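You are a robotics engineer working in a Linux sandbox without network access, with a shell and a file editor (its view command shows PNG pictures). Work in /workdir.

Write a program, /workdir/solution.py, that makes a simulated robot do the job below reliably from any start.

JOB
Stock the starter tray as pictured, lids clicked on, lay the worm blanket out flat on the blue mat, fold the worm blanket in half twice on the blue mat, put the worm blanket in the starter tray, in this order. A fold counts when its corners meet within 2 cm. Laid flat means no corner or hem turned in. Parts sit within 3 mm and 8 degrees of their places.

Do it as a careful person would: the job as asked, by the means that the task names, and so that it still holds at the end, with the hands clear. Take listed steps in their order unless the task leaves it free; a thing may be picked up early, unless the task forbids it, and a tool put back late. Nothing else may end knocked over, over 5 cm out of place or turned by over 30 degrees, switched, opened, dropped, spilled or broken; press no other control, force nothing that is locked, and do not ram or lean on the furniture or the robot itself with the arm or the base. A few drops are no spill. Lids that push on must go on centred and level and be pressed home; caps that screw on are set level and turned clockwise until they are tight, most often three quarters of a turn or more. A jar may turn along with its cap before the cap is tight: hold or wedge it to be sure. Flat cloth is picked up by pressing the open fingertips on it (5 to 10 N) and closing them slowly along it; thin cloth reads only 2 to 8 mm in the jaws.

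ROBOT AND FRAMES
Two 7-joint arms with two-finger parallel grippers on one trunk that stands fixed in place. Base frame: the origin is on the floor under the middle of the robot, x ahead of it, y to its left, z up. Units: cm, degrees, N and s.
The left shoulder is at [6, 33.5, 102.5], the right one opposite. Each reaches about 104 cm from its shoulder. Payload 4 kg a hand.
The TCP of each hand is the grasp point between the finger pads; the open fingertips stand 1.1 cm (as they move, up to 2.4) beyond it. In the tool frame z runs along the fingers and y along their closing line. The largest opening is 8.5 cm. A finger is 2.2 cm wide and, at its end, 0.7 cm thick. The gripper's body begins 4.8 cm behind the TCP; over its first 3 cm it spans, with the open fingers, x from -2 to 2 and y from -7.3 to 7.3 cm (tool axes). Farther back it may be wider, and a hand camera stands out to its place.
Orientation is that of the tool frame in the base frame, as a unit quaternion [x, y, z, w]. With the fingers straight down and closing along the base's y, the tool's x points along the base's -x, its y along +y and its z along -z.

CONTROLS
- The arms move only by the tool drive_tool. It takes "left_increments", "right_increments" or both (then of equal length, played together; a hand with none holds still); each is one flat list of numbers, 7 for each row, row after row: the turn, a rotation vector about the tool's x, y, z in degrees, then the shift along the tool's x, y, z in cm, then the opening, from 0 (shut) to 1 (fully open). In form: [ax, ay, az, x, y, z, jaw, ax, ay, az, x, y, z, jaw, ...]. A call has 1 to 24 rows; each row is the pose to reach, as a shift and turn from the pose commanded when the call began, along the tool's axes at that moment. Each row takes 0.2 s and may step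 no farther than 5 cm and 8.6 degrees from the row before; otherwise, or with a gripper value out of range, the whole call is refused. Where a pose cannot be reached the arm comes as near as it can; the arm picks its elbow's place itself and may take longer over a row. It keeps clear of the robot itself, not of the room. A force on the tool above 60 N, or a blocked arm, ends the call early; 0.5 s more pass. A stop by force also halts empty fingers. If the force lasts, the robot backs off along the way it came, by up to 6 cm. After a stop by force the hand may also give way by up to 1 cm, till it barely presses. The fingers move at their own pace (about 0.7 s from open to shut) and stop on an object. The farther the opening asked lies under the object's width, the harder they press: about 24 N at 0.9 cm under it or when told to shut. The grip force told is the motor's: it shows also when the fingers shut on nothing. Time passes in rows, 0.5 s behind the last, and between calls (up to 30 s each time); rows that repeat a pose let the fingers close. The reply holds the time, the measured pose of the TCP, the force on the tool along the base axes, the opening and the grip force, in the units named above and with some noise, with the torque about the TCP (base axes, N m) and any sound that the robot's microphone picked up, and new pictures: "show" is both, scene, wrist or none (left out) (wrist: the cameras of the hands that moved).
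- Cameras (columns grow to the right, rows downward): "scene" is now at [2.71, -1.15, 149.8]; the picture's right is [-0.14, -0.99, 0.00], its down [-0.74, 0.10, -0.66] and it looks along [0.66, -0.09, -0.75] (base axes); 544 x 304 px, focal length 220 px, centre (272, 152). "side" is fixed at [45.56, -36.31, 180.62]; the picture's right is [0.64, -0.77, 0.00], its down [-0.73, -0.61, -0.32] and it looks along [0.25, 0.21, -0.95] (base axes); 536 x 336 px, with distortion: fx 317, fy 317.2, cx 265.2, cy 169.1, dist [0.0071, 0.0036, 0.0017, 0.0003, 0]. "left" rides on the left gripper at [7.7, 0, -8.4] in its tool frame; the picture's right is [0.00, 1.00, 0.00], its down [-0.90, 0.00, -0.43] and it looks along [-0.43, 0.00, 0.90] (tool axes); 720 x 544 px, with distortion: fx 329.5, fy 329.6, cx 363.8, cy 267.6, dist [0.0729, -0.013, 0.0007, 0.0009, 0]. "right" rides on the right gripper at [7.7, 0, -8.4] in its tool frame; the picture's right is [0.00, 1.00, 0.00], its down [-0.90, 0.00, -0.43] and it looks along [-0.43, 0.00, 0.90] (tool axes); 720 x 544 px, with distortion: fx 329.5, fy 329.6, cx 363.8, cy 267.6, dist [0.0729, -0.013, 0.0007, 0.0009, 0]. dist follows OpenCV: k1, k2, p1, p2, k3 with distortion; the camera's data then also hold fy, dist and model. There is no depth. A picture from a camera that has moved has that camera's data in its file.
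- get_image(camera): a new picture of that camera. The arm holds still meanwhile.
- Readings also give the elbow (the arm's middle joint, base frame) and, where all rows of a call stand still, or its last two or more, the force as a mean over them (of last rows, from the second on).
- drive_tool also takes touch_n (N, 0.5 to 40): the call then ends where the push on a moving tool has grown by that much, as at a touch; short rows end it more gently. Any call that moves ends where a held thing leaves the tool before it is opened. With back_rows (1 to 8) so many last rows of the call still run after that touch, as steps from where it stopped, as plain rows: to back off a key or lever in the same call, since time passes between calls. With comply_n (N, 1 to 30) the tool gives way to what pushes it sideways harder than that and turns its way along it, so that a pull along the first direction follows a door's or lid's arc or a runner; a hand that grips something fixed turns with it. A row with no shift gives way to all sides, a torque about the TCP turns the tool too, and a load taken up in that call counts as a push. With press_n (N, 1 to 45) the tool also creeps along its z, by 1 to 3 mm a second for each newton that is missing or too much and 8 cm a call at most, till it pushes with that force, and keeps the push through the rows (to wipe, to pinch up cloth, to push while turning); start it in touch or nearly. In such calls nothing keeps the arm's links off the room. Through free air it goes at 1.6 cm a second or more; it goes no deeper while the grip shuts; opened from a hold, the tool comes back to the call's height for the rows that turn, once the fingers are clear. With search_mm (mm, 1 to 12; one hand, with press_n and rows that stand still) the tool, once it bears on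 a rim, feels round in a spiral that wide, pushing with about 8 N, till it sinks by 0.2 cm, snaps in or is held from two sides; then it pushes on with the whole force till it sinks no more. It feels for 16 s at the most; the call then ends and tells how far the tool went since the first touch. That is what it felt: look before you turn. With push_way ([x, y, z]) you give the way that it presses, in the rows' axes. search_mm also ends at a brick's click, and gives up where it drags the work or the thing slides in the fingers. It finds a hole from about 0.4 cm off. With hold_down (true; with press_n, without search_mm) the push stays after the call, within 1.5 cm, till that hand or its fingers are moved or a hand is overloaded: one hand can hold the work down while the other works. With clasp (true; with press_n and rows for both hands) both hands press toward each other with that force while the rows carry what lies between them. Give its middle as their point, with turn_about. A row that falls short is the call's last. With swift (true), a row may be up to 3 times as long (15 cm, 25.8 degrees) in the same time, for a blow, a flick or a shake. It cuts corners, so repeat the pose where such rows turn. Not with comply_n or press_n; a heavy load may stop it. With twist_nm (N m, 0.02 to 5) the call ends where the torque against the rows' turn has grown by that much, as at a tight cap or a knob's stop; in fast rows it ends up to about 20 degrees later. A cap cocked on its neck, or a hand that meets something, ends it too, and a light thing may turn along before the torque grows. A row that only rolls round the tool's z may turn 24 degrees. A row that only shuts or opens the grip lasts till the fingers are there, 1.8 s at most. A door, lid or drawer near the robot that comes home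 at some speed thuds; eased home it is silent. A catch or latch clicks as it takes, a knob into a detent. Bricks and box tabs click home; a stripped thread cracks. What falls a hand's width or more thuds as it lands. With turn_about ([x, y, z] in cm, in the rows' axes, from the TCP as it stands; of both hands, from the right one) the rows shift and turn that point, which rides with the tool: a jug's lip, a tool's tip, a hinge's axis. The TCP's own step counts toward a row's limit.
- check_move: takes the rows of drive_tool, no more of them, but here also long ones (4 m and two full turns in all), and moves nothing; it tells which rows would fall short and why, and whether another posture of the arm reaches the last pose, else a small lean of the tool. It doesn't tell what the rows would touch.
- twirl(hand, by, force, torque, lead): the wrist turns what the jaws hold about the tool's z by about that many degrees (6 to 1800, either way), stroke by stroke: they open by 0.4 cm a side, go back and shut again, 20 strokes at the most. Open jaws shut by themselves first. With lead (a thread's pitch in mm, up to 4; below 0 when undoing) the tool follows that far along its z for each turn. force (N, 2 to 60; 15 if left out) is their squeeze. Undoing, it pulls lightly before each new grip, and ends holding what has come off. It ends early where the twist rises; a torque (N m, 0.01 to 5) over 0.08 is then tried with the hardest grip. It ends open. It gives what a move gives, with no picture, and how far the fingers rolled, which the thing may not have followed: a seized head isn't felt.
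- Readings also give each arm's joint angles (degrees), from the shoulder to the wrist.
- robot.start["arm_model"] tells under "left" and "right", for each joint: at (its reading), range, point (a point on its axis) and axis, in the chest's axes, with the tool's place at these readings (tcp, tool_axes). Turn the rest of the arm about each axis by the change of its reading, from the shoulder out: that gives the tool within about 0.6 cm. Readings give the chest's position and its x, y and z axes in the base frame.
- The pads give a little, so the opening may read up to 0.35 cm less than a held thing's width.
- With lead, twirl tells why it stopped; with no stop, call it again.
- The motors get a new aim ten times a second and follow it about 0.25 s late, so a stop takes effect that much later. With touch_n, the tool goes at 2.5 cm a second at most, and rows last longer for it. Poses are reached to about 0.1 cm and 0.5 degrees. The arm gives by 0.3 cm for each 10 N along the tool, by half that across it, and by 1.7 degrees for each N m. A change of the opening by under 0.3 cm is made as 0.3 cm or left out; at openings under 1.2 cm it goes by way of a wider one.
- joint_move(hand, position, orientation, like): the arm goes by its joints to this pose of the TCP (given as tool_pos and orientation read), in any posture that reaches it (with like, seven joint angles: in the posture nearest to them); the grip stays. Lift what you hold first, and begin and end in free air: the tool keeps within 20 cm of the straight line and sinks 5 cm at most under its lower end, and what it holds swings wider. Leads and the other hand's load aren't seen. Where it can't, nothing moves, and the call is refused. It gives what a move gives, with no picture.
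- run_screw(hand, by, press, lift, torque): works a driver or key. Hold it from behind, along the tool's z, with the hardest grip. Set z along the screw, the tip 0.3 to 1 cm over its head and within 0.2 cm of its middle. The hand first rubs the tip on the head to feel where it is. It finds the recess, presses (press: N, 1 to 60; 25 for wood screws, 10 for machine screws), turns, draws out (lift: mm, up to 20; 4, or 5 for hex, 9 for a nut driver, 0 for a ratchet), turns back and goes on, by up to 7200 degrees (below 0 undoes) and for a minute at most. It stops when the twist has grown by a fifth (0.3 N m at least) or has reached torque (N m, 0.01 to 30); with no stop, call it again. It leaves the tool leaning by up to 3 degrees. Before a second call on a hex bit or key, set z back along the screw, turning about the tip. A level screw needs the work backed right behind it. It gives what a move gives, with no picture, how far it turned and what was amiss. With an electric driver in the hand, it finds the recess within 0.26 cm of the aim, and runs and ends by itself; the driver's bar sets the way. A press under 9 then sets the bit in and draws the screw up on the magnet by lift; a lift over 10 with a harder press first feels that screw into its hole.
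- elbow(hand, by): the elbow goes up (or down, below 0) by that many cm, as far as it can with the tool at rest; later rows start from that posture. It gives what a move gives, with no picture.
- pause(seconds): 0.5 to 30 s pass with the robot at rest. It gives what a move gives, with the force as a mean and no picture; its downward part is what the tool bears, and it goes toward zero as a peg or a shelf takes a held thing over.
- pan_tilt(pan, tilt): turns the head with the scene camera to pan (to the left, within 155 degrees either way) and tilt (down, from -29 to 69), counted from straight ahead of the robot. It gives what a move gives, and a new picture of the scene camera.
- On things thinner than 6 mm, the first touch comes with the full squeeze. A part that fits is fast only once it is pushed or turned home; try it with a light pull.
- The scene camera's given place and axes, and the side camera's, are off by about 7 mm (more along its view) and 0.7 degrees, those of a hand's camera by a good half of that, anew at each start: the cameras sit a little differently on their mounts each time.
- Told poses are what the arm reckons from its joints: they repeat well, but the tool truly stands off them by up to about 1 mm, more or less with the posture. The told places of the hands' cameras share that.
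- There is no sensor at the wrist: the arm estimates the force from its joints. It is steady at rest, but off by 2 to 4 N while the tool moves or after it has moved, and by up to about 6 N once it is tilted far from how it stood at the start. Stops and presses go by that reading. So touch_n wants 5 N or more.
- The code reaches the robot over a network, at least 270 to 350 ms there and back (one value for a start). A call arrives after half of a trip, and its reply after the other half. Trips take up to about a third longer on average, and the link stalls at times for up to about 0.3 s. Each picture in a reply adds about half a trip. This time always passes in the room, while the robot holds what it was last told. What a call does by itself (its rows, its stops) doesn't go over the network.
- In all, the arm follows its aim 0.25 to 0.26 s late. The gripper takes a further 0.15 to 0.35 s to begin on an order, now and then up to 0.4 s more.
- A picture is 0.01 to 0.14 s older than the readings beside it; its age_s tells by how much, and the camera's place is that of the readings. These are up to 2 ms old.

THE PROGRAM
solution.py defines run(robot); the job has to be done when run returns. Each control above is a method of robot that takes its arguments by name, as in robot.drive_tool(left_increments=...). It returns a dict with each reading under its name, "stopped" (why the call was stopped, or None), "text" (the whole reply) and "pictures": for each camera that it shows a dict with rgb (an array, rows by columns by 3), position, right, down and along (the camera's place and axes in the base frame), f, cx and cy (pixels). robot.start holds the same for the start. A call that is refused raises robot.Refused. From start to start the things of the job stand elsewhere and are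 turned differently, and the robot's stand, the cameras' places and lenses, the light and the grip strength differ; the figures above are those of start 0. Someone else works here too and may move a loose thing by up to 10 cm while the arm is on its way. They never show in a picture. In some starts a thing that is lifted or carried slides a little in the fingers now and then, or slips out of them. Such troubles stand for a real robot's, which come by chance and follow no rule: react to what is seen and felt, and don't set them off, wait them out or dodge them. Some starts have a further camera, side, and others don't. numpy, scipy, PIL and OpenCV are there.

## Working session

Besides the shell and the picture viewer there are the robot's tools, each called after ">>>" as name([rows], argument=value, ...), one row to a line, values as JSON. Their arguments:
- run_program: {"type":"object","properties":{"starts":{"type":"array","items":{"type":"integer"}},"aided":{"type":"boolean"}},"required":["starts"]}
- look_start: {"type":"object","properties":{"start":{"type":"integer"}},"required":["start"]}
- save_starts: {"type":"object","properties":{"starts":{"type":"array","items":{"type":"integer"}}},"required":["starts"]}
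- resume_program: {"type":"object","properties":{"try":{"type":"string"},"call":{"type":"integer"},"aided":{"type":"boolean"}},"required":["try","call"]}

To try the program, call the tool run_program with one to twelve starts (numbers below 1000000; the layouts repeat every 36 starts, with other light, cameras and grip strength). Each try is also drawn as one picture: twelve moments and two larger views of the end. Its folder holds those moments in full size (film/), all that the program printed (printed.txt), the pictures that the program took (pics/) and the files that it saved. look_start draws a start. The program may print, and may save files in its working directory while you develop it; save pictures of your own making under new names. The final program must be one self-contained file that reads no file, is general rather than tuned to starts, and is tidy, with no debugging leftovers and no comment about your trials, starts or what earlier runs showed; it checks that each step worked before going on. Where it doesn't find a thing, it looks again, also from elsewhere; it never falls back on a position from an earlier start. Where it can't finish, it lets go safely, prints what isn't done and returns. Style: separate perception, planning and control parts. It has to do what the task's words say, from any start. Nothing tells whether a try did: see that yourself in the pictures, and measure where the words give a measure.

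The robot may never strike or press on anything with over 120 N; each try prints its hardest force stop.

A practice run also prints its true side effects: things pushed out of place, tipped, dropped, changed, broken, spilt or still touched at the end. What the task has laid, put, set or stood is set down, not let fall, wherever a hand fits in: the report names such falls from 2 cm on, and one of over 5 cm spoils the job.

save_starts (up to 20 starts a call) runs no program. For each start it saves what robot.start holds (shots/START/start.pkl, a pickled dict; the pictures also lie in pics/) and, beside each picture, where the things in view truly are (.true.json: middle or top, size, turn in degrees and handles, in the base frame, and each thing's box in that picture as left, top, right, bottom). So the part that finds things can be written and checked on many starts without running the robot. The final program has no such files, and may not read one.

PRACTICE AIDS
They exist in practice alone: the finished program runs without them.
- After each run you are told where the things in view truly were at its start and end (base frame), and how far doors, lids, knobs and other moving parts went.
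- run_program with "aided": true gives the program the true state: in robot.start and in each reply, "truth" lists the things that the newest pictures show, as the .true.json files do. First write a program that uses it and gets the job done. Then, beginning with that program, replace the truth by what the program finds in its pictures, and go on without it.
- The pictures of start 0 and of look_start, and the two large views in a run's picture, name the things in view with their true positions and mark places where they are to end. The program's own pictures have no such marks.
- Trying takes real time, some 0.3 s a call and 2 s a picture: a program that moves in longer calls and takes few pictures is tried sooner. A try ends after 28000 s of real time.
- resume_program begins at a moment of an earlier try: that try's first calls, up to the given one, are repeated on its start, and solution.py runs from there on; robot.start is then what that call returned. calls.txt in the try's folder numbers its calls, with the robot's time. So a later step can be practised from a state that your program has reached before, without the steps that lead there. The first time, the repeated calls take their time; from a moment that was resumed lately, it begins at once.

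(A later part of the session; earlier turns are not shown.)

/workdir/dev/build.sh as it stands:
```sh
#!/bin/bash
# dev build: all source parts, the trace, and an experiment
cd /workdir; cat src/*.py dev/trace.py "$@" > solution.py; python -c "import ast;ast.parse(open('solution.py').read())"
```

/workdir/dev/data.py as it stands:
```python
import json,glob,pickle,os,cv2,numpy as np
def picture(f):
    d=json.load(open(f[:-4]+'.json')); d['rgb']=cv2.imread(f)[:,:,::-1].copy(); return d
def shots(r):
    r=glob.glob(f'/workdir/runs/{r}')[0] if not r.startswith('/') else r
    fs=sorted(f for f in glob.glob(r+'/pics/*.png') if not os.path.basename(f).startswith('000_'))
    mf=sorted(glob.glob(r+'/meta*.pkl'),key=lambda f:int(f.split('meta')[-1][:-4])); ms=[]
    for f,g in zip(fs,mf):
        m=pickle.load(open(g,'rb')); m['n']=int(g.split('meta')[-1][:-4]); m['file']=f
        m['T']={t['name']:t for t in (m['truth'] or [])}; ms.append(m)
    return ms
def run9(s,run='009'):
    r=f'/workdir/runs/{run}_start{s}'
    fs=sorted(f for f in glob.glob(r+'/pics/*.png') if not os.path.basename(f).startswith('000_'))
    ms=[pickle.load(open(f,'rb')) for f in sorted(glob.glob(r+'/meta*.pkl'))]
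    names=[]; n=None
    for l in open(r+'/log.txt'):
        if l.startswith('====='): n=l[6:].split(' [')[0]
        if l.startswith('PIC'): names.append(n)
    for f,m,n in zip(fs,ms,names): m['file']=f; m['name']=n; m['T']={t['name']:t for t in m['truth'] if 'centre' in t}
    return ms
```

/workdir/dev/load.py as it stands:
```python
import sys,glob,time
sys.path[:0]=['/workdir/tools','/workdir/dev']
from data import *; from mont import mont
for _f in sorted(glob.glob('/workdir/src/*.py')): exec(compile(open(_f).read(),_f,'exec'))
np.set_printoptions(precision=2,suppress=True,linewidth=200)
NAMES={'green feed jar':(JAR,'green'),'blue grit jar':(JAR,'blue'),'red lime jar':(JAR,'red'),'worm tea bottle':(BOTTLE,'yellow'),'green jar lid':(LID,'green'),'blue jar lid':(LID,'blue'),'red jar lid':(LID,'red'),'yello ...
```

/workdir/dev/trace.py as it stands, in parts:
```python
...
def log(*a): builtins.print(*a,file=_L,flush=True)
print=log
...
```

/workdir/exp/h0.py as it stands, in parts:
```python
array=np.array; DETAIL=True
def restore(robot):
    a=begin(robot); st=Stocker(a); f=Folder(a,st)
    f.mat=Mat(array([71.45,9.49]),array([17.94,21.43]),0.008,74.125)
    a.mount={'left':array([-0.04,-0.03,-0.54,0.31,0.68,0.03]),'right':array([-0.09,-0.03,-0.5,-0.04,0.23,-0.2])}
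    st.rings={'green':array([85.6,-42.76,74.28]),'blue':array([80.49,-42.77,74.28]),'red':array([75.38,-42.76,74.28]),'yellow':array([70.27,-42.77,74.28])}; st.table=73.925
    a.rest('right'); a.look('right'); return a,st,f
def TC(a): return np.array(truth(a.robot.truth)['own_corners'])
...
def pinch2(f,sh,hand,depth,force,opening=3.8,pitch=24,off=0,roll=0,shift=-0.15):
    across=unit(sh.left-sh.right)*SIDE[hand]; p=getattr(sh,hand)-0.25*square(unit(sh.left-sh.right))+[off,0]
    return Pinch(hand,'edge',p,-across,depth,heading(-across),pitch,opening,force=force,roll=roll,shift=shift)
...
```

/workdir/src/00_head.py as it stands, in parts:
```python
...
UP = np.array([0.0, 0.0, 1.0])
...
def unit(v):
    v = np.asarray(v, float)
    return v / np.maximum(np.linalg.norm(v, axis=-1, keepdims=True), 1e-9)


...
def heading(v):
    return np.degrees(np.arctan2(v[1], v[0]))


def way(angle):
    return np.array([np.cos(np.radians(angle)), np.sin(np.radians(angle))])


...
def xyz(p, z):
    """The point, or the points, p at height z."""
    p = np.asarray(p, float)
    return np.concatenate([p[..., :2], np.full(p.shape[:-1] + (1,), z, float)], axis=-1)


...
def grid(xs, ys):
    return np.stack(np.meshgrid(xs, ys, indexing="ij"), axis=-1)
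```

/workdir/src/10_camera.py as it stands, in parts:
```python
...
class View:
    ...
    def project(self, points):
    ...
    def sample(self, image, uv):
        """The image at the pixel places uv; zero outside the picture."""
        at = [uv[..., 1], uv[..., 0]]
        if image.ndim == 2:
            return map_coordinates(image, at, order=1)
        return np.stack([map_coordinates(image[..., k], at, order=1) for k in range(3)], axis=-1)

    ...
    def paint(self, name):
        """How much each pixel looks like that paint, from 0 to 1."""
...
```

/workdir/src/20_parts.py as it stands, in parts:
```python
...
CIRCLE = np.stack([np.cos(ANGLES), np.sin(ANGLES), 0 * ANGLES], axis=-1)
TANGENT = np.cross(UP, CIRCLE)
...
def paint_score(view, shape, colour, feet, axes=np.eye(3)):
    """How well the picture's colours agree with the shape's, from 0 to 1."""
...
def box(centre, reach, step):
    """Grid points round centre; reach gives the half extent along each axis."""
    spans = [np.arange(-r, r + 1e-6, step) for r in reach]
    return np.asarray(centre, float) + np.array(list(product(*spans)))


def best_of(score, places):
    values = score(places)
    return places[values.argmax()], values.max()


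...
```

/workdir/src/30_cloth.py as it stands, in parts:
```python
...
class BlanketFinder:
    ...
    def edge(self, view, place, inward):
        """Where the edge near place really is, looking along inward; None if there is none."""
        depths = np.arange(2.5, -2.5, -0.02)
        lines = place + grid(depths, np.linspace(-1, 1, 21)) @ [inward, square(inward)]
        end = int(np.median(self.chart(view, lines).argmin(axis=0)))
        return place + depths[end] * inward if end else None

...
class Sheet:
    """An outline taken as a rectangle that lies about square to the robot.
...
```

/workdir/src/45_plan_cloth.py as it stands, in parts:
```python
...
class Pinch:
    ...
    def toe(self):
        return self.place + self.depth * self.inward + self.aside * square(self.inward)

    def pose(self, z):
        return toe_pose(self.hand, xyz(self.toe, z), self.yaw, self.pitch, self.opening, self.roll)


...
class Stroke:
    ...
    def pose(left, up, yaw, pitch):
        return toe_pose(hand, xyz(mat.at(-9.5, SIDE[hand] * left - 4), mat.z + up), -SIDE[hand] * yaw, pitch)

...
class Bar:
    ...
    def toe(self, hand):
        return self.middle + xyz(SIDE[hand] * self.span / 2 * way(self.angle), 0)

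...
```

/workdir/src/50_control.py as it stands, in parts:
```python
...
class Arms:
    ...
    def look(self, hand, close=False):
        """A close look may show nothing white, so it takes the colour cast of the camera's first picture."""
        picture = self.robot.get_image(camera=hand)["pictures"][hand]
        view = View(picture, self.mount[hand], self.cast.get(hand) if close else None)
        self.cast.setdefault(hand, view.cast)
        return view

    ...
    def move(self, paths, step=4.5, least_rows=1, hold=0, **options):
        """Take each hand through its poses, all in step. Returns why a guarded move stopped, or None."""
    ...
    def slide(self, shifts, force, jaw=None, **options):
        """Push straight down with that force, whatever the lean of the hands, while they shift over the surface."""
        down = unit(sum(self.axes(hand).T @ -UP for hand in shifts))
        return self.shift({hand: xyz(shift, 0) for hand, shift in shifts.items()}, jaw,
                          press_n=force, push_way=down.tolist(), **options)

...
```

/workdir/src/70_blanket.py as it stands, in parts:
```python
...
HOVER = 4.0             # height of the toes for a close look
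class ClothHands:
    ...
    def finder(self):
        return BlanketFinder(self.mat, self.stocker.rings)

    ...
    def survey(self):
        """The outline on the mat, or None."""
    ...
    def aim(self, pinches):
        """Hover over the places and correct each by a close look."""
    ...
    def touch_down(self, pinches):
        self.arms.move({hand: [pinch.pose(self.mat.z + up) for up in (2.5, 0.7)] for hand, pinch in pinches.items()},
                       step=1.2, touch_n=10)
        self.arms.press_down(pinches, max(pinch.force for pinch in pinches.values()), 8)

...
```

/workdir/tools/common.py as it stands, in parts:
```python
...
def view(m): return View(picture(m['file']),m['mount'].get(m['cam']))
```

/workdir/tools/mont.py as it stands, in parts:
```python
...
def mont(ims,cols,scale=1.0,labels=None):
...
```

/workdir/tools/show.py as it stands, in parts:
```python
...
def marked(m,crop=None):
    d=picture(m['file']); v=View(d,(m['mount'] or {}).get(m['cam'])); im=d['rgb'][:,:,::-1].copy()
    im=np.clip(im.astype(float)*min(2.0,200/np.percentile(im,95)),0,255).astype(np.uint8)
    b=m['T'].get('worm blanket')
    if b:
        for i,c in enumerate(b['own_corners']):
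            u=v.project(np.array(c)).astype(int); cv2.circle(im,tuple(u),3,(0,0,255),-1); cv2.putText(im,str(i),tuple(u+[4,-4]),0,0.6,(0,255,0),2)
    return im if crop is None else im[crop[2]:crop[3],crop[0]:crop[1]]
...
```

```bash
cd /workdir; cat > tools/foot.py <<'E'
# per drag pinch of fold 2: hem before, lower hem after the drag, slides, true draws, result
import sys,re,numpy as np,glob
for f in sorted(glob.glob('/workdir/runs/03[0-9]_start*/log.txt')):
    if len(sys.argv)>1 and not re.search(sys.argv[1],f): continue
    L=open(f).read().split('\n')
    for i,l in enumerate(L):
        if l.startswith('@ aim l edge') and ' d-0.' in l:
            blk=[]
            for m in L[i+1:]:
                blk.append(m)
                if m.startswith('@ breadth') or m.startswith('trouble: the'): break
            t='\n'.join(blk); e=[float(x) for x in re.findall(r'-> \[ *[-\d.]+ +([-\d.]+) *\]',t)]
            ys=[(int(a),float(b),float(z),F) for a,b,z,F in re.findall(r"^(\d+) t\S+ \S+ \{'press_n[^}]*\} l\[ *[-\d.]+ +([-\d.]+) +([-\d.]+) *\] F(\[[^]]*\])",t,re.M)]
            B=[np.array(eval(x)) for x in re.findall(r'\| B (\[\[.*?\]\])',t)]
            res=next((m for m in L[i+len(blk):] if m.startswith('TRUE survey')),None)
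            sp=''
            if res and '[[' in res:
                c=np.array(eval(re.search(r'\[\[.*?\]\]',res).group(0)))[:,:2]; sp='%.1f'%np.linalg.norm(c[:,None]-c,axis=-1).max()
            d=''
            if len(B)>2:
                o=np.lexsort((B[0][:,2],B[0][:,0]>70)); d=np.round((B[-1]-B[0])[o,0],1).tolist()
            print(f.split('/')[-2],'c%d'%ys[0][0] if ys else '','hem',e[:3],'moved %.1f'%(e[0]-e[1]) if len(e)>1 else '','y',[round(y-e[0],1) for _,y,_,_ in ys],'z',[round(z,2) for _,_,z,_ in ys][-2:],'draw(nl,nu,fl,fu)',d,re.findall(r'w([\d.]+) r',t),re.findall(r'breadth ([\d.]+)',t),'=>',sp)
E
python tools/foot.py
```

```text
030_start36 c434 hem [15.18, 14.02] moved 1.2 y [-0.9, -2.2, -3.7, -2.3, -2.4] z [76.72, 76.95] draw(nl,nu,fl,fu) [1.6, 1.7, -1.9, -2.1] ['0.31'] ['25.7'] => 1.7
030_start37 c392 hem [15.27, 14.85] moved 0.4 y [-0.9, -2.3, -2.7, -1.5, -1.4] z [76.78, 77.0] draw(nl,nu,fl,fu) [1.7, 2.0, -1.4, -2.1] ['0.24'] ['25.5'] => 1.9
030_start38 c404 hem [14.95, 14.56] moved 0.4 y [-0.9, -2.4, -2.7, -1.5, -1.6] z [76.86, 77.0] draw(nl,nu,fl,fu) [0.4, 2.6, -0.2, -2.7] ['0.24'] ['28.0'] => 26.8
030_start38 c445 hem [14.74, 14.86] moved -0.1 y [-0.9, -2.4, -1.0, -1.2] z [76.8, 76.96] draw(nl,nu,fl,fu) [1.8, 2.3, -2.3, -2.9] ['0.27'] ['24.7'] => 2.5
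030_start39 c442 hem [15.03, 14.83] moved 0.2 y [-0.9, -2.5, -1.0, -1.0] z [76.82, 77.0] draw(nl,nu,fl,fu) [1.6, 2.3, -2.6, -3.4] ['0.32'] ['24.4'] => 2.3
030_start41 c464 hem [15.72, 14.58] moved 1.1 y [-0.9, -2.4, -3.6, -2.2, -2.3] z [76.8, 76.87] draw(nl,nu,fl,fu) [1.4, 1.7, -1.7, -2.0] ['0.23'] ['25.2'] => 3.4
030_start42 c284 hem [15.46, 14.94] moved 0.5 y [-0.9, -2.3, -3.0, -1.7, -1.8] z [76.85, 77.0] draw(nl,nu,fl,fu) [1.6, 1.9, -2.2, -2.5] ['0.29'] ['25.1'] => 1.3
030_start43 c442 hem [15.44, 14.8] moved 0.6 y [-0.9, -2.4, -3.0, -1.6, -1.8] z [76.85, 76.98] draw(nl,nu,fl,fu) [2.1, 1.9, -1.5, -1.7] ['0.24'] ['25.1'] => 1.7
030_start44 c320 hem [14.96, 13.54] moved 1.4 y [-0.8, -2.2, -3.6, -2.2, -2.3] z [76.77, 76.9] draw(nl,nu,fl,fu) [1.5, 1.5, -3.6, -2.8] ['0.17'] ['24.9'] => 3.8
030_start44 c621 hem [14.86, 14.46] moved 0.4 y [-0.9, -2.4, -2.9, -1.5, -1.7] z [76.78, 76.9] draw(nl,nu,fl,fu) [1.5, 1.9, -2.1, -1.7] ['0.31'] ['24.8'] => 
030_start45 c267 hem [15.57, 14.41] moved 1.2 y [-0.9, -2.3, -3.7, -2.4, -2.4] z [76.71, 76.83] draw(nl,nu,fl,fu) [1.5, 2.2, -1.9, -2.2] ['0.24'] ['24.9'] => 1.5
030_start45 c515 hem [14.81, 14.19] moved 0.6 y [-0.9, -2.3, -2.9, -1.7, -1.8] z [76.78, 76.87] draw(nl,nu,fl,fu) [1.6, 1.8, -1.6, -1.5] ['0.28'] ['25.2'] => 1.7
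030_start45 c703 hem [15.01, 14.57] moved 0.4 y [-0.8, -2.2, -2.9, -1.5, -1.7] z [76.79, 76.92] draw(nl,nu,fl,fu) [1.5, 2.1, -1.2, -1.8] ['0.24'] [] => 
030_start46 c375 hem [15.05, 14.47] moved 0.6 y [-0.8, -2.2, -3.2, -1.8, -1.9] z [76.78, 76.92] draw(nl,nu,fl,fu) [2.2, 2.8, -2.3, -1.7] ['0.28'] ['24.8'] => 1.5
031_start48 c212 hem [15.16, 14.02] moved 1.1 y [-0.9, -2.2, -3.5, -2.3, -2.3] z [76.75, 76.97] draw(nl,nu,fl,fu) [1.0, 1.3, -3.0, -2.9] ['0.24'] ['25.2'] => 4.2
031_start49 c181 hem [15.03, 14.51] moved 0.5 y [-0.9, -2.4, -2.9, -1.6, -1.8] z [76.84, 76.94] draw(nl,nu,fl,fu) [1.8, 2.3, -2.0, -1.6] ['0.31'] ['24.9'] => 1.1
031_start54 c356 hem [15.62, 14.67] moved 0.9 y [-0.9, -2.4, -3.4, -2.1, -2.1] z [76.83, 76.94] draw(nl,nu,fl,fu) [1.1, 0.6, -2.3, -2.5] ['0.27'] ['25.4'] => 4.3
031_start55 c363 hem [15.72, 14.78] moved 0.9 y [-0.9, -2.2, -3.4, -2.2, -2.2] z [76.79, 76.93] draw(nl,nu,fl,fu) [0.4, 0.9, -0.5, -0.4] ['0.2'] ['27.0'] => 26.5
031_start56 c170 hem [15.22, 14.2] moved 1.0 y [-0.9, -2.2, -3.6, -2.3, -2.3] z [76.73, 76.85] draw(nl,nu,fl,fu) [1.8, 2.0, -1.7, -1.8] ['0.33'] ['24.6'] => 3.4
031_start57 c267 hem [15.01, 14.47] moved 0.5 y [-0.9, -2.3, -3.0, -1.6, -1.8] z [76.94, 77.07] draw(nl,nu,fl,fu) [1.6, 1.7, -2.5, -2.6] ['0.21'] ['24.7'] => 4.1
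031_start57 c420 hem [15.31, 14.55] moved 0.8 y [-0.8, -2.4, -3.1, -1.7, -2.0] z [76.91, 77.05] draw(nl,nu,fl,fu) [1.9, 2.3, -2.3, -2.5] ['0.27'] ['24.5'] => 
031_start58 c148 hem [14.4, 14.34] moved 0.1 y [-0.9, -2.5, -1.0, -1.3] z [76.82, 76.94] draw(nl,nu,fl,fu) [1.4, 1.8, -1.8, -1.7] ['0.37'] ['25.4'] => 1.6
031_start59 c110 hem [15.35, 14.23] moved 1.1 y [-0.8, -2.2, -3.6, -2.3, -2.4] z [76.85, 77.02] draw(nl,nu,fl,fu) [2.1, 2.4, -1.4, -1.4] ['0.41'] ['25.4'] => 3.3
```

```bash
cd /workdir; ls exp | tr '\n' ' '; cat exp/h1.py; cat > exp/h3.py <<'E'
def dragtest(f,sh,force,pitch=-12,front=1.5,press=None,opening=3.8,by=1.7,step=0.35,back=True):
    a=f.arms; h='left'; p=pinch2(f,sh,h,front-2.15,press or force+2,opening,pitch); f.aim({h:p}); f.touch_down({h:p}); c0=TC(a)
    y0=a.toe(h)[1]; a.slide({h:by*p.inward},force,step=step)
    lower=f.finder.edge(a.look(h,True),p.place+p.inward,p.inward); d=y0-a.toe(h)[1]
    log('@ DRAG',force,pitch,front,opening,'went %.2f moved %.2f'%(d,(lower-p.place)@p.inward),np.round((TC(a)-c0)[:,:2],1).tolist())
    if back:
        a.slide({h:-by*p.inward},force,step=step); a.move({h:[p.pose(f.mat.z+HOVER)]},step=2)
        e=f.finder.edge(a.look(h,True),p.place,p.inward); log('@ BACK %.2f'%((e-p.place)@p.inward),np.round((TC(a)-c0)[:,:2],1).tolist())
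    return p
def main(robot):
    a,st,f=restore(robot); sh=Sheet(f.survey())
    dragtest(f,sh,3.5,press=4.5); dragtest(f,sh,7); dragtest(f,sh,5,pitch=-3); dragtest(f,sh,7,front=0.8)
    f.survey()
E
dev/build.sh exp/h0.py exp/h3.py
```

```text
all.py c1.py e1.py e2.py e3.py e4.py e5.py e6.py e7.py f0.py f1.py f2.py f2b.py f3.py f4.py f5.py f6.py f7.py flat1.py g0.py g1.py g2.py g3.py g4.py h0.py h1.py lib0.py lib1.py q1.py q2.py s1.py v25.py v30.py v31.py def main(robot):
    a,st,f=restore(robot); sh=Sheet(f.survey())
    trial(f,{'left':pinch2(f,sh,'left',1.3,26)})
    trial(f,{'right':pinch2(f,sh,'right',1.3,20,pitch=28)})
    finish(f)
```

>>> resume_program(try="031_start59", call=103, aided=true)

```text
start 59: the program ran to its end; ended at 344 s after 42 calls; force stops 0; side effects: none; picture: runs/033_start59/film.png
truly, at the start (base frame, cm): green feed jar middle [59.6, -14.8, 76.7], turned -45.0 degrees; blue grit jar middle [60.6, -26.7, 76.7], turned 88.0 degrees; red lime jar middle [52.9, -43.9, 76.7], turned 123.0 degrees; worm tea bottle middle [59.5, -44.0, 78.2], turned 104.0 degrees; green jar lid middle [54.7, -27.5, 74.7], turned 165.0 degrees; blue jar lid middle [59.9, -37.2, 74.7], turned 62.0 degrees; red jar lid middle [58.1, -21.2, 74.7], turned -87.0 degrees; yellow bottle cap middle [52.2, -19.1, 74.8], turned 87.0 degrees; worm blanket middle [70.7, 3.4, 76.4], its own corners [[69.8, 5.5, 74.3], [65.8, -9.2, 74.3], [66.5, 2.5, 80.0], [75.0, 13.3, 74.3]], 22% lying open; blue mat top [71.5, 9.5, 74.2], turned -90.0 degrees; starter tray top [78.0, -26.3, 74.4], turned -90.0 degrees; red bug viewer middle [57.5, 36.0, 76.0], turned -90.0 degrees; starter tray middle [78.0, -29.5, 75.5], turned -90.0 degrees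; yellow bug viewer middle [57.5, 44.5, 76.0], turned -90.0 degrees; green t-shirt middle [76.2, 41.9, 76.6], its own corners (two of the hem, then the upper outer ends) [[78.0, 41.1, 74.1], [74.6, 47.0, 74.1], [72.4, 50.6, 74.5], [82.8, 34.6, 74.1]], the middle of its top edge [76.2, 53.4, 74.1], 23% lying open
truly, at the end (base frame, cm): green feed jar middle [55.2, -17.9, 76.7], turned -68.0 degrees; blue grit jar middle [60.6, -26.7, 76.7], turned 88.0 degrees; red lime jar middle [52.9, -43.9, 76.7], turned 123.0 degrees; worm tea bottle middle [59.5, -44.0, 78.2], turned 104.0 degrees; green jar lid middle [54.7, -27.5, 74.7], turned 165.0 degrees; blue jar lid middle [59.9, -37.2, 74.7], turned 62.0 degrees; red jar lid middle [58.1, -21.2, 74.7], turned -87.0 degrees; yellow bottle cap middle [52.2, -19.1, 74.8], turned 87.0 degrees; worm blanket middle [69.2, 5.9, 74.4], its own corners [[82.7, 14.9, 74.4], [83.0, 14.5, 74.3], [55.3, 14.7, 74.3], [55.5, 14.7, 74.5]], 50% lying open; blue mat top [71.5, 9.5, 74.2], turned -90.0 degrees; starter tray top [78.0, -26.3, 74.4], turned -90.0 degrees; starter tray middle [78.0, -29.5, 75.5], turned -90.0 degrees; red bug viewer middle [57.5, 36.0, 76.0], turned -90.0 degrees
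```

```bash
cd /workdir; grep -E "^@ (DRAG|BACK|SEEN)|press_n|Trace|Error" runs/033_start59/log.txt | cut -c1-170; ls runs/033_start59/pics; sed -n 1,30p tools/show.py
```

```text
@ SEEN t281 cover 0.507 len [27.5, 18.7, 27.5, 18.6] skew 0.1 gap [0.4, 19.4] mis [18.6, 0.4, 13.6] at [69.1, 5.6] 0
8 t291/23 touch_down:1604<dragtest<main {'press_n': 4.5} l[69.31 14.39 76.93] F[-1  0  5]T[-0.01 -0.01 -0.1 ] r-0.16 w3.79 g0    | B [[83.0, 15.0, 74.3], [83.0, 14.5, 74.
9 t293/28 dragtest:2086<main<run {'press_n': 3.5} l[69.3  12.79 76.83] F[0 3 3]T[-0.19  0.12 -0.01] r-0.24 w3.79 g0    | B [[82.5, 14.9, 74.4], [83.0, 14.5, 74.3], [55.3,
@ DRAG 3.5 -12 1.5 3.8 went 1.60 moved 0.36 [[-0.5, -0.1], [0.0, 0.0], [0.0, 0.0], [0.4, -0.1]]
11 t296/37 dragtest:2090<main<run {'press_n': 3.5} l[69.26 14.13 76.88] F[ 2 -2  4]T[-0.11  0.12 -0.18] r-0.39 w3.79 g1    | B [[82.8, 14.9, 74.4], [83.0, 14.5, 74.3], [5
@ BACK 0.02 [[-0.1, -0.1], [0.0, 0.0], [0.0, 0.0], [0.0, -0.1]]
17 t305/55 touch_down:1604<dragtest<main {'press_n': 9} l[69.34 14.4  76.87] F[-1  1  9]T[0.02 0.26 0.03] r-0.08 w3.84 g1   
18 t307/61 dragtest:2086<main<run {'press_n': 7} l[69.43 12.98 76.86] F[1 4 6]T[ 0.11  0.26 -0.14] r-0.10 w3.79 g0    | B [[82.5, 14.9, 74.4], [83.0, 14.5, 74.3], [55.3, 
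@ DRAG 7 -12 1.5 3.8 went 1.41 moved 0.36 [[-0.5, 0.0], [0.0, 0.0], [0.0, 0.0], [0.5, 0.0]]
20 t310/71 dragtest:2090<main<run {'press_n': 7} l[69.39 14.09 76.82] F[-1 -2  6]T[-0.1  -0.25 -0.12] r-0.31 w3.84 g1    | B [[82.7, 14.9, 74.4], [83.0, 14.5, 74.3], [55.
@ BACK 0.22 [[-0.1, 0.0], [0.0, 0.0], [0.0, 0.0], [0.2, 0.0]]
26 t319/87 touch_down:1604<dragtest<main {'press_n': 7} l[69.33 14.5  76.78] F[-3  1  7]T[ 0.   -0.03 -0.04] r-0.00 w3.84 g1   
27 t321/92 dragtest:2086<main<run {'press_n': 5} l[69.4  13.04 76.76] F[0 3 5]T[ 0.05  0.04 -0.11] r-0.01 w3.79 g1    | B [[82.4, 14.9, 74.4], [83.0, 14.5, 74.3], [55.3, 
@ DRAG 5 -3 1.5 3.8 went 1.45 moved 0.14 [[-0.4, 0.0], [0.0, 0.0], [0.0, 0.0], [0.4, 0.0]]
29 t324/103 dragtest:2090<main<run {'press_n': 5} l[69.33 14.26 76.77] F[ 0 -2  4]T[ 0.04 -0.16  0.  ] r-0.08 w3.79 g0    | B [[82.7, 14.9, 74.4], [83.0, 14.5, 74.3], [55
@ BACK -0.00 [[-0.1, 0.0], [0.0, 0.0], [0.0, 0.0], [0.1, 0.0]]
35 t333/122 touch_down:1604<dragtest<main {'press_n': 9} l[69.41 14.92 76.87] F[-3  2 10]T[-0.25  0.06  0.01] r-0.14 w3.84 g2    | B [[82.7, 14.9, 74.4], [83.0, 14.5, 74.
36 t335/128 dragtest:2086<main<run {'press_n': 7} l[69.5  13.42 76.86] F[0 4 7]T[-0.03  0.12 -0.12] r-0.16 w3.79 g0    | B [[82.4, 15.0, 74.3], [83.0, 14.5, 74.3], [55.3,
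@ DRAG 7 -12 0.8 3.8 went 1.49 moved 0.14 [[-0.3, 0.1], [0.0, 0.0], [0.0, 0.0], [0.4, 0.0]]
38 t337/138 dragtest:2090<main<run {'press_n': 7} l[69.43 14.59 76.86] F[ 0 -3  7]T[-0.1   0.05 -0.17] r-0.13 w3.79 g0    | B [[82.6, 14.9, 74.3], [83.0, 14.5, 74.3], [55
@ BACK 0.02 [[0.0, 0.0], [0.0, 0.0], [0.0, 0.0], [0.1, 0.0]]
@ SEEN t343 cover 0.501 len [27.2, 18.5, 27.7, 18.4] skew 0.2 gap [0.3, 19.6] mis [18.8, 0.4, 13.8] at [69.1, 5.5] 0
137_right.json
137_right.png
139_left.json
139_left.png
141_left.json
141_left.png
146_left.json
146_left.png
149_left.json
149_left.png
151_left.json
151_left.png
156_left.json
156_left.png
159_left.json
159_left.png
161_left.json
161_left.png
165_left.json
165_left.png
169_left.json
169_left.png
171_left.json
171_left.png
175_left.json
175_left.png
179_left.json
179_left.png
181_left.json
181_left.png
# show.py run start pattern first count cols scale [crop] -> v/a.png ; marks true blanket corners
exec(open('/workdir/dev/load.py').read())
import re
def marked(m,crop=None):
    d=picture(m['file']); v=View(d,(m['mount'] or {}).get(m['cam'])); im=d['rgb'][:,:,::-1].copy()
    im=np.clip(im.astype(float)*min(2.0,200/np.percentile(im,95)),0,255).astype(np.uint8)
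    b=m['T'].get('worm blanket')
    if b:
        for i,c in enumerate(b['own_corners']):
            u=v.project(np.array(c)).astype(int); cv2.circle(im,tuple(u),3,(0,0,255),-1); cv2.putText(im,str(i),tuple(u+[4,-4]),0,0.6,(0,255,0),2)
    return im if crop is None else im[crop[2]:crop[3],crop[0]:crop[1]]
def pick(run,s,pat): return [m for m in shots(f'{run}_start{s}') if re.search(pat,m['who']+' '+m['cam'])]
if __name__=='__main__':
    run,ss,pat,sl,cols,scale=sys.argv[1:7]; crop=[int(x) for x in sys.argv[7].split(',')] if len(sys.argv)>7 else None
    ims=[];lab=[]
    for s in ss.split(','):
        ms=pick(run,s,pat); ms=eval(f'ms[{sl}]') if ':' in sl else [ms[int(i)] for i in sl.split(',') if -len(ms)<=int(i)<len(ms)]
        for m in ms: ims.append(marked(m,crop)); lab.append(f"s{s} #{m['n']} {m['cam'][0]} {m['who'].split('<')[0]}")
    cv2.imwrite('v/a.png',mont(ims,int(cols),float(scale),lab))
```

```bash
cd /workdir; cat dev/load.py tools/common.py; sed -n '/^2[0-9] t/p;/^trouble/p' runs/030_start39/log.txt | head -16 | cut -c1-220; echo; sed -n '/^\(9[0-9]\|10[0-9]\) /p;/^trouble/p' runs/030_start43/log.txt | head -24 | cut -c1-200
```

```text
import sys,glob,time
sys.path[:0]=['/workdir/tools','/workdir/dev']
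from data import *; from mont import mont
for _f in sorted(glob.glob('/workdir/src/*.py')): exec(compile(open(_f).read(),_f,'exec'))
np.set_printoptions(precision=2,suppress=True,linewidth=200)
NAMES={'green feed jar':(JAR,'green'),'blue grit jar':(JAR,'blue'),'red lime jar':(JAR,'red'),'worm tea bottle':(BOTTLE,'yellow'),'green jar lid':(LID,'green'),'blue jar lid':(LID,'blue'),'red jar lid':(LID,'red'),'yellow bottle cap':(CAP,'yellow')}
import sys; sys.argv=['x']
exec(open('/workdir/tools/show.py').read().split("if __name__")[0])
from numpy import array
def scene(run,s):
    l=[x for x in open(f'/workdir/runs/{run}_start{s}/log.txt').read().replace('\n       ',' ').split('\n') if x.startswith('@ MAT')][0]
    l=l.replace('np.float64','')
    mat=eval(re.search(r'Mat\(.*?z=[^)]*\)+',l).group(0)); rings=eval(re.search(r"\} (\{.*\})",l).group(1))
    return mat,rings
def view(m): return View(picture(m['file']),m['mount'].get(m['cam']))
20 t50/63 take:1353<bring<install {'touch_n': 8} r[ 62.49 -21.98  79.28] F[1 0 2] w5.0 g0   
21 t52/65 take:1357<bring<install  r[ 62.49 -22.    79.33] F[1 0 2] w3.6 g43   
23 t54/70 bring:1392<install<stock  r[ 62.45 -22.11  86.04] F[0 1 0] w3.6 g43   
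24 t56/73 bring:1393<install<stock  r[ 73.06 -33.88  85.9 ] F[1 1 0] w2.48 g0 STOP stopped in row 7 (right hand): the held thing left the tool  
trouble: stopped in row 7 (right hand): the held thing left the tool
25 t58/75 back_off:1479<stock<tolerant  r[ 73.07 -33.88  85.92] F[0 1 0] w3.47 g0   
26 t59/77 back_off:1480<stock<tolerant  r[ 73.02 -33.88  89.93] F[0 0 1] w3.47 g0   
27 t62/79 follow_tray:1310<install<stock  r[ 66.16 -28.1  103.92] F[0 2 2] w8.51 g0   
29 t65/84 seen_in_place:1445<install<stock  r[ 81.67 -33.79  87.12] F[1 0 1] w8.51 g0   
trouble: the green jar was not found
trouble: the green jar was not found
trouble: the green jar was not found
trouble: the green jar was not found
trouble: the green jar was not found
trouble: the blanket is not where it was seen
trouble: the blanket does not lie as it should

90 t168/260 take:1352<bring<install  r[ 55.5  -25.94  80.7 ] F[-2 -1  1] w5.33 g0   
91 t171/262 take:1353<bring<install {'touch_n': 8} r[ 55.4  -26.09  76.58] F[-3  0  1] w5.33 g0   
92 t173/265 take:1357<bring<install  r[ 55.41 -26.08  76.6 ] F[-3  0  2] w3.89 g42   
93 PIC take:1359<bring<install right
94 t175/270 bring:1392<install<stock  r[ 55.32 -26.04  84.73] F[-2  0 -1] w2.81 g0 STOP stopped in row 4 (right hand): the held thing left the tool  
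trouble: stopped in row 4 (right hand): the held thing left the tool
95 t177/272 back_off:1479<stock<tolerant  r[ 55.31 -26.03  84.71] F[-2  0 -2] w3.79 g0   
96 t178/273 back_off:1480<stock<tolerant  r[ 55.34 -26.03  89.95] F[-3  0 -1] w3.79 g0   
97 t180/275 follow_tray:1310<install<stock  r[ 66.01 -28.05 104.  ] F[-3  1  0] w8.52 g0   
98 PIC follow_tray:1310<install<stock right
99 t183/280 seen_in_place:1445<install<stock  r[ 82.   -33.73  86.92] F[-2  1  1] w8.52 g0   
100 PIC seen_in_place:1445<install<stock right
101 t186/285 seen_in_place:1445<install<stock  r[ 73.92 -39.88  86.97] F[-3  0  1] w8.52 g0   
102 PIC seen_in_place:1445<install<stock right
103 t190/290 find_parts:1331<take<bring  r[ 56.05 -27.89 100.03] F[-3 -2  0] w8.52 g0   
104 PIC find_parts:1331<take<bring right
105 t193/297 take:1348<bring<install  r[ 50.46 -27.17  80.59] F[-2 -1  0] w5.33 g0   
106 PIC take:1349<bring<install right
107 t195/300 take:1352<bring<install  r[ 50.29 -27.13  80.73] F[-1 -1  0] w5.33 g0   
108 t197/303 take:1353<bring<install {'touch_n': 8} r[ 50.18 -27.1   76.69] F[-2 -1  1] w5.33 g0   
109 t199/305 take:1357<bring<install  r[ 50.18 -27.09  76.73] F[-2 -1  1] w3.89 g41   
trouble: the green lid would not go home
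trouble: the green lid would not go home
trouble: the green lid would not go home
```

```bash
cd /workdir; cat > /tmp/a.py <<'E'
exec(open('/workdir/tools/common.py').read())
ims=[];lab=[]
for run,s,ns in(('030',39,(28,34,36)),('030',43,(93,104,106))):
    for m in shots(f'{run}_start{s}'):
        if m['n'] in ns:
            ims.append(marked(m)); lab.append(f"s{s} #{m['n']}")
            print(s,m['n'],{k:{a:b for a,b in v.items() if a not in('box','name')} for k,v in m['T'].items() if 'green' in k and 'shirt' not in k})
cv2.imwrite('v/a.png',mont(ims,3,0.8,lab))
E
python /tmp/a.py
```

```text
39 28 {'green feed jar': {'centre': [79.9, -24.6, 76.2], 'size': [3.6, 3.6, 5.5], 'yaw': -168.0, 'tilt': 90, 'foot_top_z': [73.7, 78.7]}, 'green jar lid': {'centre': [55.5, -30.8, 74.7], 'size': [3.9, 3.9, 1.4], 'yaw': -100.0, 'tilt': 0, 'foot_top_z': [74.0, 75.4]}}
39 34 {'green feed jar': {'centre': [79.9, -24.6, 76.2], 'size': [3.6, 3.6, 5.5], 'yaw': -168.0, 'tilt': 90, 'foot_top_z': [73.7, 78.7]}, 'green jar lid': {'centre': [55.5, -30.8, 74.7], 'size': [3.9, 3.9, 1.4], 'yaw': -100.0, 'tilt': 0, 'foot_top_z': [74.0, 75.4]}}
39 36 {'green feed jar': {'centre': [79.9, -24.6, 76.2], 'size': [3.6, 3.6, 5.5], 'yaw': -168.0, 'tilt': 90, 'foot_top_z': [73.7, 78.7]}, 'green jar lid': {'centre': [55.5, -30.8, 74.7], 'size': [3.9, 3.9, 1.4], 'yaw': -100.0, 'tilt': 0, 'foot_top_z': [74.0, 75.4]}}
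43 93 {'green feed jar': {'centre': [85.9, -42.7, 77.1], 'size': [3.6, 3.6, 5.5], 'yaw': -32.0, 'tilt': 0, 'foot_top_z': [74.4, 79.9]}, 'green jar lid': {'centre': [56.1, -26.0, 74.7], 'size': [3.9, 3.9, 1.4], 'yaw': -76.0, 'tilt': 0, 'foot_top_z': [74.0, 75.4]}}
43 104 {'green feed jar': {'centre': [85.9, -42.7, 77.1], 'size': [3.6, 3.6, 5.5], 'yaw': -32.0, 'tilt': 0, 'foot_top_z': [74.4, 79.9]}, 'green jar lid': {'centre': [50.9, -27.0, 74.7], 'size': [3.9, 3.9, 1.4], 'yaw': -87.0, 'tilt': 180, 'foot_top_z': [74.0, 75.4]}}
43 106 {'green feed jar': {'centre': [85.9, -42.7, 77.1], 'size': [3.6, 3.6, 5.5], 'yaw': -32.0, 'tilt': 0, 'foot_top_z': [74.4, 79.9]}, 'green jar lid': {'centre': [50.9, -27.0, 74.7], 'size': [3.9, 3.9, 1.4], 'yaw': -87.0, 'tilt': 180, 'foot_top_z': [74.0, 75.4]}}
```

View /workdir/v/a.png

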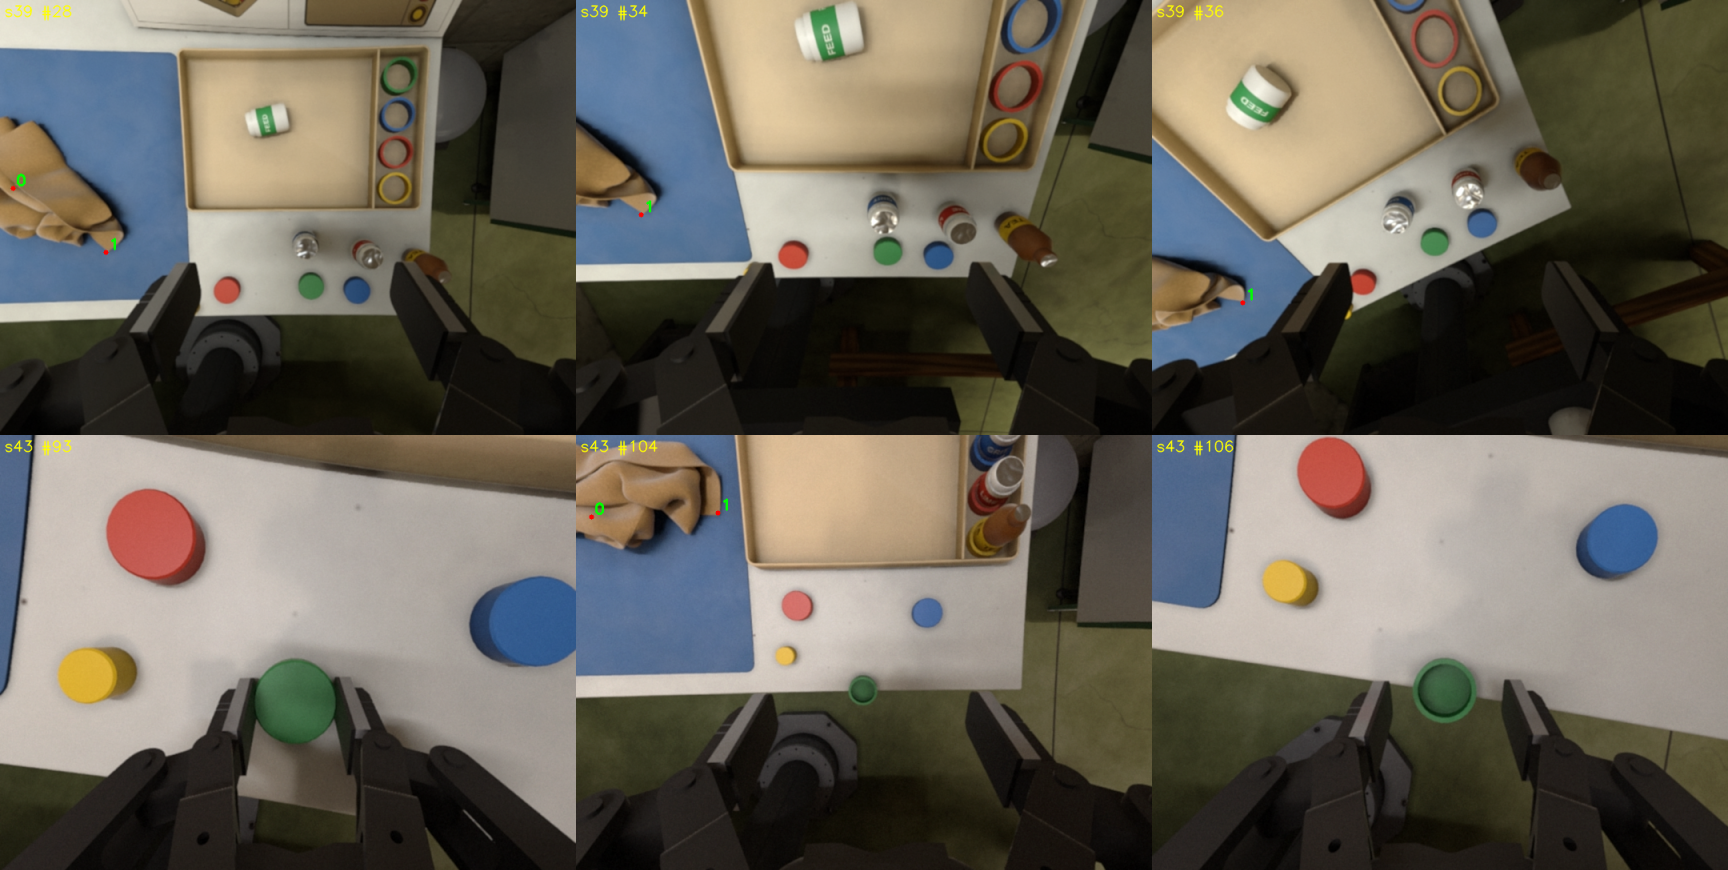

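```bash
cd /workdir; cp -r src old/src_033
cat > src/25_fallen.py <<'E'

# ======================================================================== perception: parts that have fallen over


@dataclass
class Part:
    """A loose part as it lies; top is the way from its foot to its top."""
    shape: Shape
    middle: np.ndarray
    top: np.ndarray
    score: float

    @property
    def lying(self):
        return abs(self.top[2]) < 0.5

    def half_height(self, lying):
        return self.shape.radius if lying else self.shape.height / 2

    def obstacle(self):
        half = self.half_height(self.lying)
        return self.middle - half * UP, max(self.shape.radius, self.lying * self.shape.height / 2), 2 * half


def lying_match(view, shape, colour, middles, angle):
    """How well the picture agrees with the shape on its side, with its top toward the heading angle."""
    top = xyz(way(angle), 0)
    axes = np.array([UP, np.cross(top, UP), top]).T
    feet = (middles - shape.height / 2 * top)[:, None]
    spokes, tangents = CIRCLE[::2] @ axes.T, TANGENT[::2] @ axes.T
    sight = unit(view.place - middles)[:, None]
    beside = unit(np.cross(top, sight))
    circles = [(shape.radius, 0, -top), (*shape.rims[0], top)] + [(r, z, 0 * top) for r, z in shape.bands if z > 1]
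    edges = [(feet + r * spokes + z * top, tangents, ((sight * spokes).sum(axis=-1) > 0.2) | (sight @ face > 0.1))
             for r, z, face in circles]
    edges += [(feet + side * (r0 + t * (r1 - r0)) * beside + (z0 + t * (z1 - z0)) * top, top, np.full(sight.shape[:2], 2))
              for r0, z0, r1, z1, _ in shape.faces if z1 > z0 for t in (0.1, 0.5, 0.9) for side in (1, -1)]
    hit = total = 0
    for points, along, weight in edges:
        uv = view.project(points)
        contrast = view.contrast(uv, unit((view.project(points + 0.05 * along) - uv)[..., ::-1] * [1, -1]))
        hit, total = hit + (contrast / (contrast + 0.06) * weight).sum(axis=-1), total + weight.sum(axis=-1)
    return paint_score(view, shape, colour, feet[:, 0], axes) * hit / total


def best_lying(view, shape, colour, options):
    """The best of (middles, heading of the top) as a part."""
    def part(middles, angle):
        middle, score = best_of(lambda p: lying_match(view, shape, colour, p, angle), middles)
        return Part(shape, middle, xyz(way(angle), 0), score)

    return max((part(*option) for option in options if len(option[0])), key=lambda part: part.score, default=None)


def refine_lying(view, colour, part, reach):
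    """The exact pose near that of part, which may also lie the other way round."""
    def refine(part):
        for span, step, spin in ((reach, 0.2, 10), (0.16, 0.08, 3)):
            angles = heading(part.top) + spin * np.arange(-2, 3)
            part = best_lying(view, part.shape, colour, [(box(part.middle, (span, span, 0), step), a) for a in angles])
        return part

    label = next((z0 + z1) / 2 for _, z0, _, z1, paint in part.shape.faces if paint is None) - part.shape.height / 2
    turned = replace(part, middle=part.middle + 2 * label * part.top, top=-part.top)
    return max(refine(part), refine(turned), key=lambda part: part.score)


def sweep_lying(view, shape, colour, floor, region):
    """Best match anywhere in region for a shape on its side, or None; floor gives the height under places."""
    places = grid(np.arange(*region[:2], 0.35), np.arange(*region[2:], 0.35)).reshape(-1, 2)
    labels = np.c_[places, floor(places) + shape.radius]
    z0, z1 = next((z0, z1) for _, z0, _, z1, paint in shape.faces if paint is None)

    def painted(points):
        nearest = points + shape.radius * unit(view.place - points)
        return view.sample(view.paint(colour), view.project(nearest)) > 0.4

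    labels, options = labels[painted(labels)], []
    for angle in range(0, 360, 20):
        top = xyz(way(angle), 0)
        ending = ~(painted(labels + 1.6 * top) & painted(labels - 1.6 * top))
        options.append((labels[ending] + (shape.height - z0 - z1) / 2 * top, angle))
    part = best_lying(view, shape, colour, options)
    return part and refine_lying(view, colour, part, 0.4)


def shows_inside(view, shape, foot):
    """Whether a lid or cap lies open side up: then it is darker inside its rim than on it."""
    rim, inside = (view.sample(view.grey, view.project(foot + (shape.radius - inset) * CIRCLE + shape.rims[0][1] * UP))
                   for inset in (0.2, 0.55))
    return np.mean(rim - inside) > 0.15
E
cat > /tmp/a.py <<'E'
exec(open('/workdir/tools/common.py').read())
import os
seen=set()
for d in sorted(glob.glob('/workdir/runs/0[123]*_start*')):
    try: S=shots(os.path.basename(d))
    except Exception as e: continue
    for m in S:
        for k,v in m['T'].items():
            if k in NAMES and v.get('tilt',0)>60 and v['centre'][2]>73 and m['cam']=='right':
                key=(d,k,tuple(np.round(v['centre'])))
                if key not in seen: seen.add(key); print(os.path.basename(d),m['n'],m['who'],k,v['centre'],v['tilt'],v['yaw'])
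E
python /tmp/a.py | head -40; cat dev/data.py
```

```text
014_start6 25 follow_tray:993<install<stock green feed jar [59.3, -23.0, 75.8] 90 141.0
014_start8 234 survey:1208<survey<take_diagonal blue grit jar [63.2, -16.4, 75.8] 90 167.0
014_start8 262 survey:1208<survey<take_diagonal blue grit jar [60.8, -18.4, 75.8] 90 -138.0
030_start39 28 follow_tray:1310<install<stock green feed jar [79.9, -24.6, 76.2] 90 -168.0
030_start39 486 survey_bay:1547<dress<pack green feed jar [77.4, -25.1, 76.2] 90 -168.0
030_start39 523 show_tail:1698<take_tail<take_diagonal green feed jar [74.1, -25.8, 76.2] 90 13.0
030_start43 98 follow_tray:1310<install<stock green jar lid [50.9, -27.0, 74.7] 180 -87.0
030_start43 113 bring:1395<install<stock green jar lid [82.0, -42.7, 85.5] 179 -97.0
030_start43 120 bring:1395<install<stock green jar lid [81.9, -42.7, 85.4] 179 -97.0
030_start43 333 find_mat:1524<work<run green jar lid [50.8, -27.5, 74.7] 180 -94.0
031_start49 140 aim:1592<take<spread green feed jar [62.6, -17.0, 75.8] 90 41.0
031_start49 266 show_tail:1733<take_tail<take_diagonal green feed jar [64.3, -15.7, 75.8] 90 39.0
031_start50 470 aim:1592<take<spread green feed jar [63.7, -16.8, 75.8] 90 -101.0
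031_start51 272 show_tail:1733<take_tail<take_diagonal green feed jar [63.1, -14.7, 75.8] 90 -178.0
031_start53 311 aim:1592<take<spread green feed jar [57.3, -19.3, 75.8] 90 -150.0
import json,glob,pickle,os,cv2,numpy as np
def picture(f):
    d=json.load(open(f[:-4]+'.json')); d['rgb']=cv2.imread(f)[:,:,::-1].copy(); return d
def shots(r):
    r=glob.glob(f'/workdir/runs/{r}')[0] if not r.startswith('/') else r
    fs=sorted(f for f in glob.glob(r+'/pics/*.png') if not os.path.basename(f).startswith('000_'))
    mf=sorted(glob.glob(r+'/meta*.pkl'),key=lambda f:int(f.split('meta')[-1][:-4])); ms=[]
    for f,g in zip(fs,mf):
        m=pickle.load(open(g,'rb')); m['n']=int(g.split('meta')[-1][:-4]); m['file']=f
        m['T']={t['name']:t for t in (m['truth'] or [])}; ms.append(m)
    return ms
def run9(s,run='009'):
    r=f'/workdir/runs/{run}_start{s}'
    fs=sorted(f for f in glob.glob(r+'/pics/*.png') if not os.path.basename(f).startswith('000_'))
    ms=[pickle.load(open(f,'rb')) for f in sorted(glob.glob(r+'/meta*.pkl'))]
    names=[]; n=None
    for l in open(r+'/log.txt'):
        if l.startswith('====='): n=l[6:].split(' [')[0]
        if l.startswith('PIC'): names.append(n)
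    for f,m,n in zip(fs,ms,names): m['file']=f; m['name']=n; m['T']={t['name']:t for t in m['truth'] if 'centre' in t}
    return ms
```

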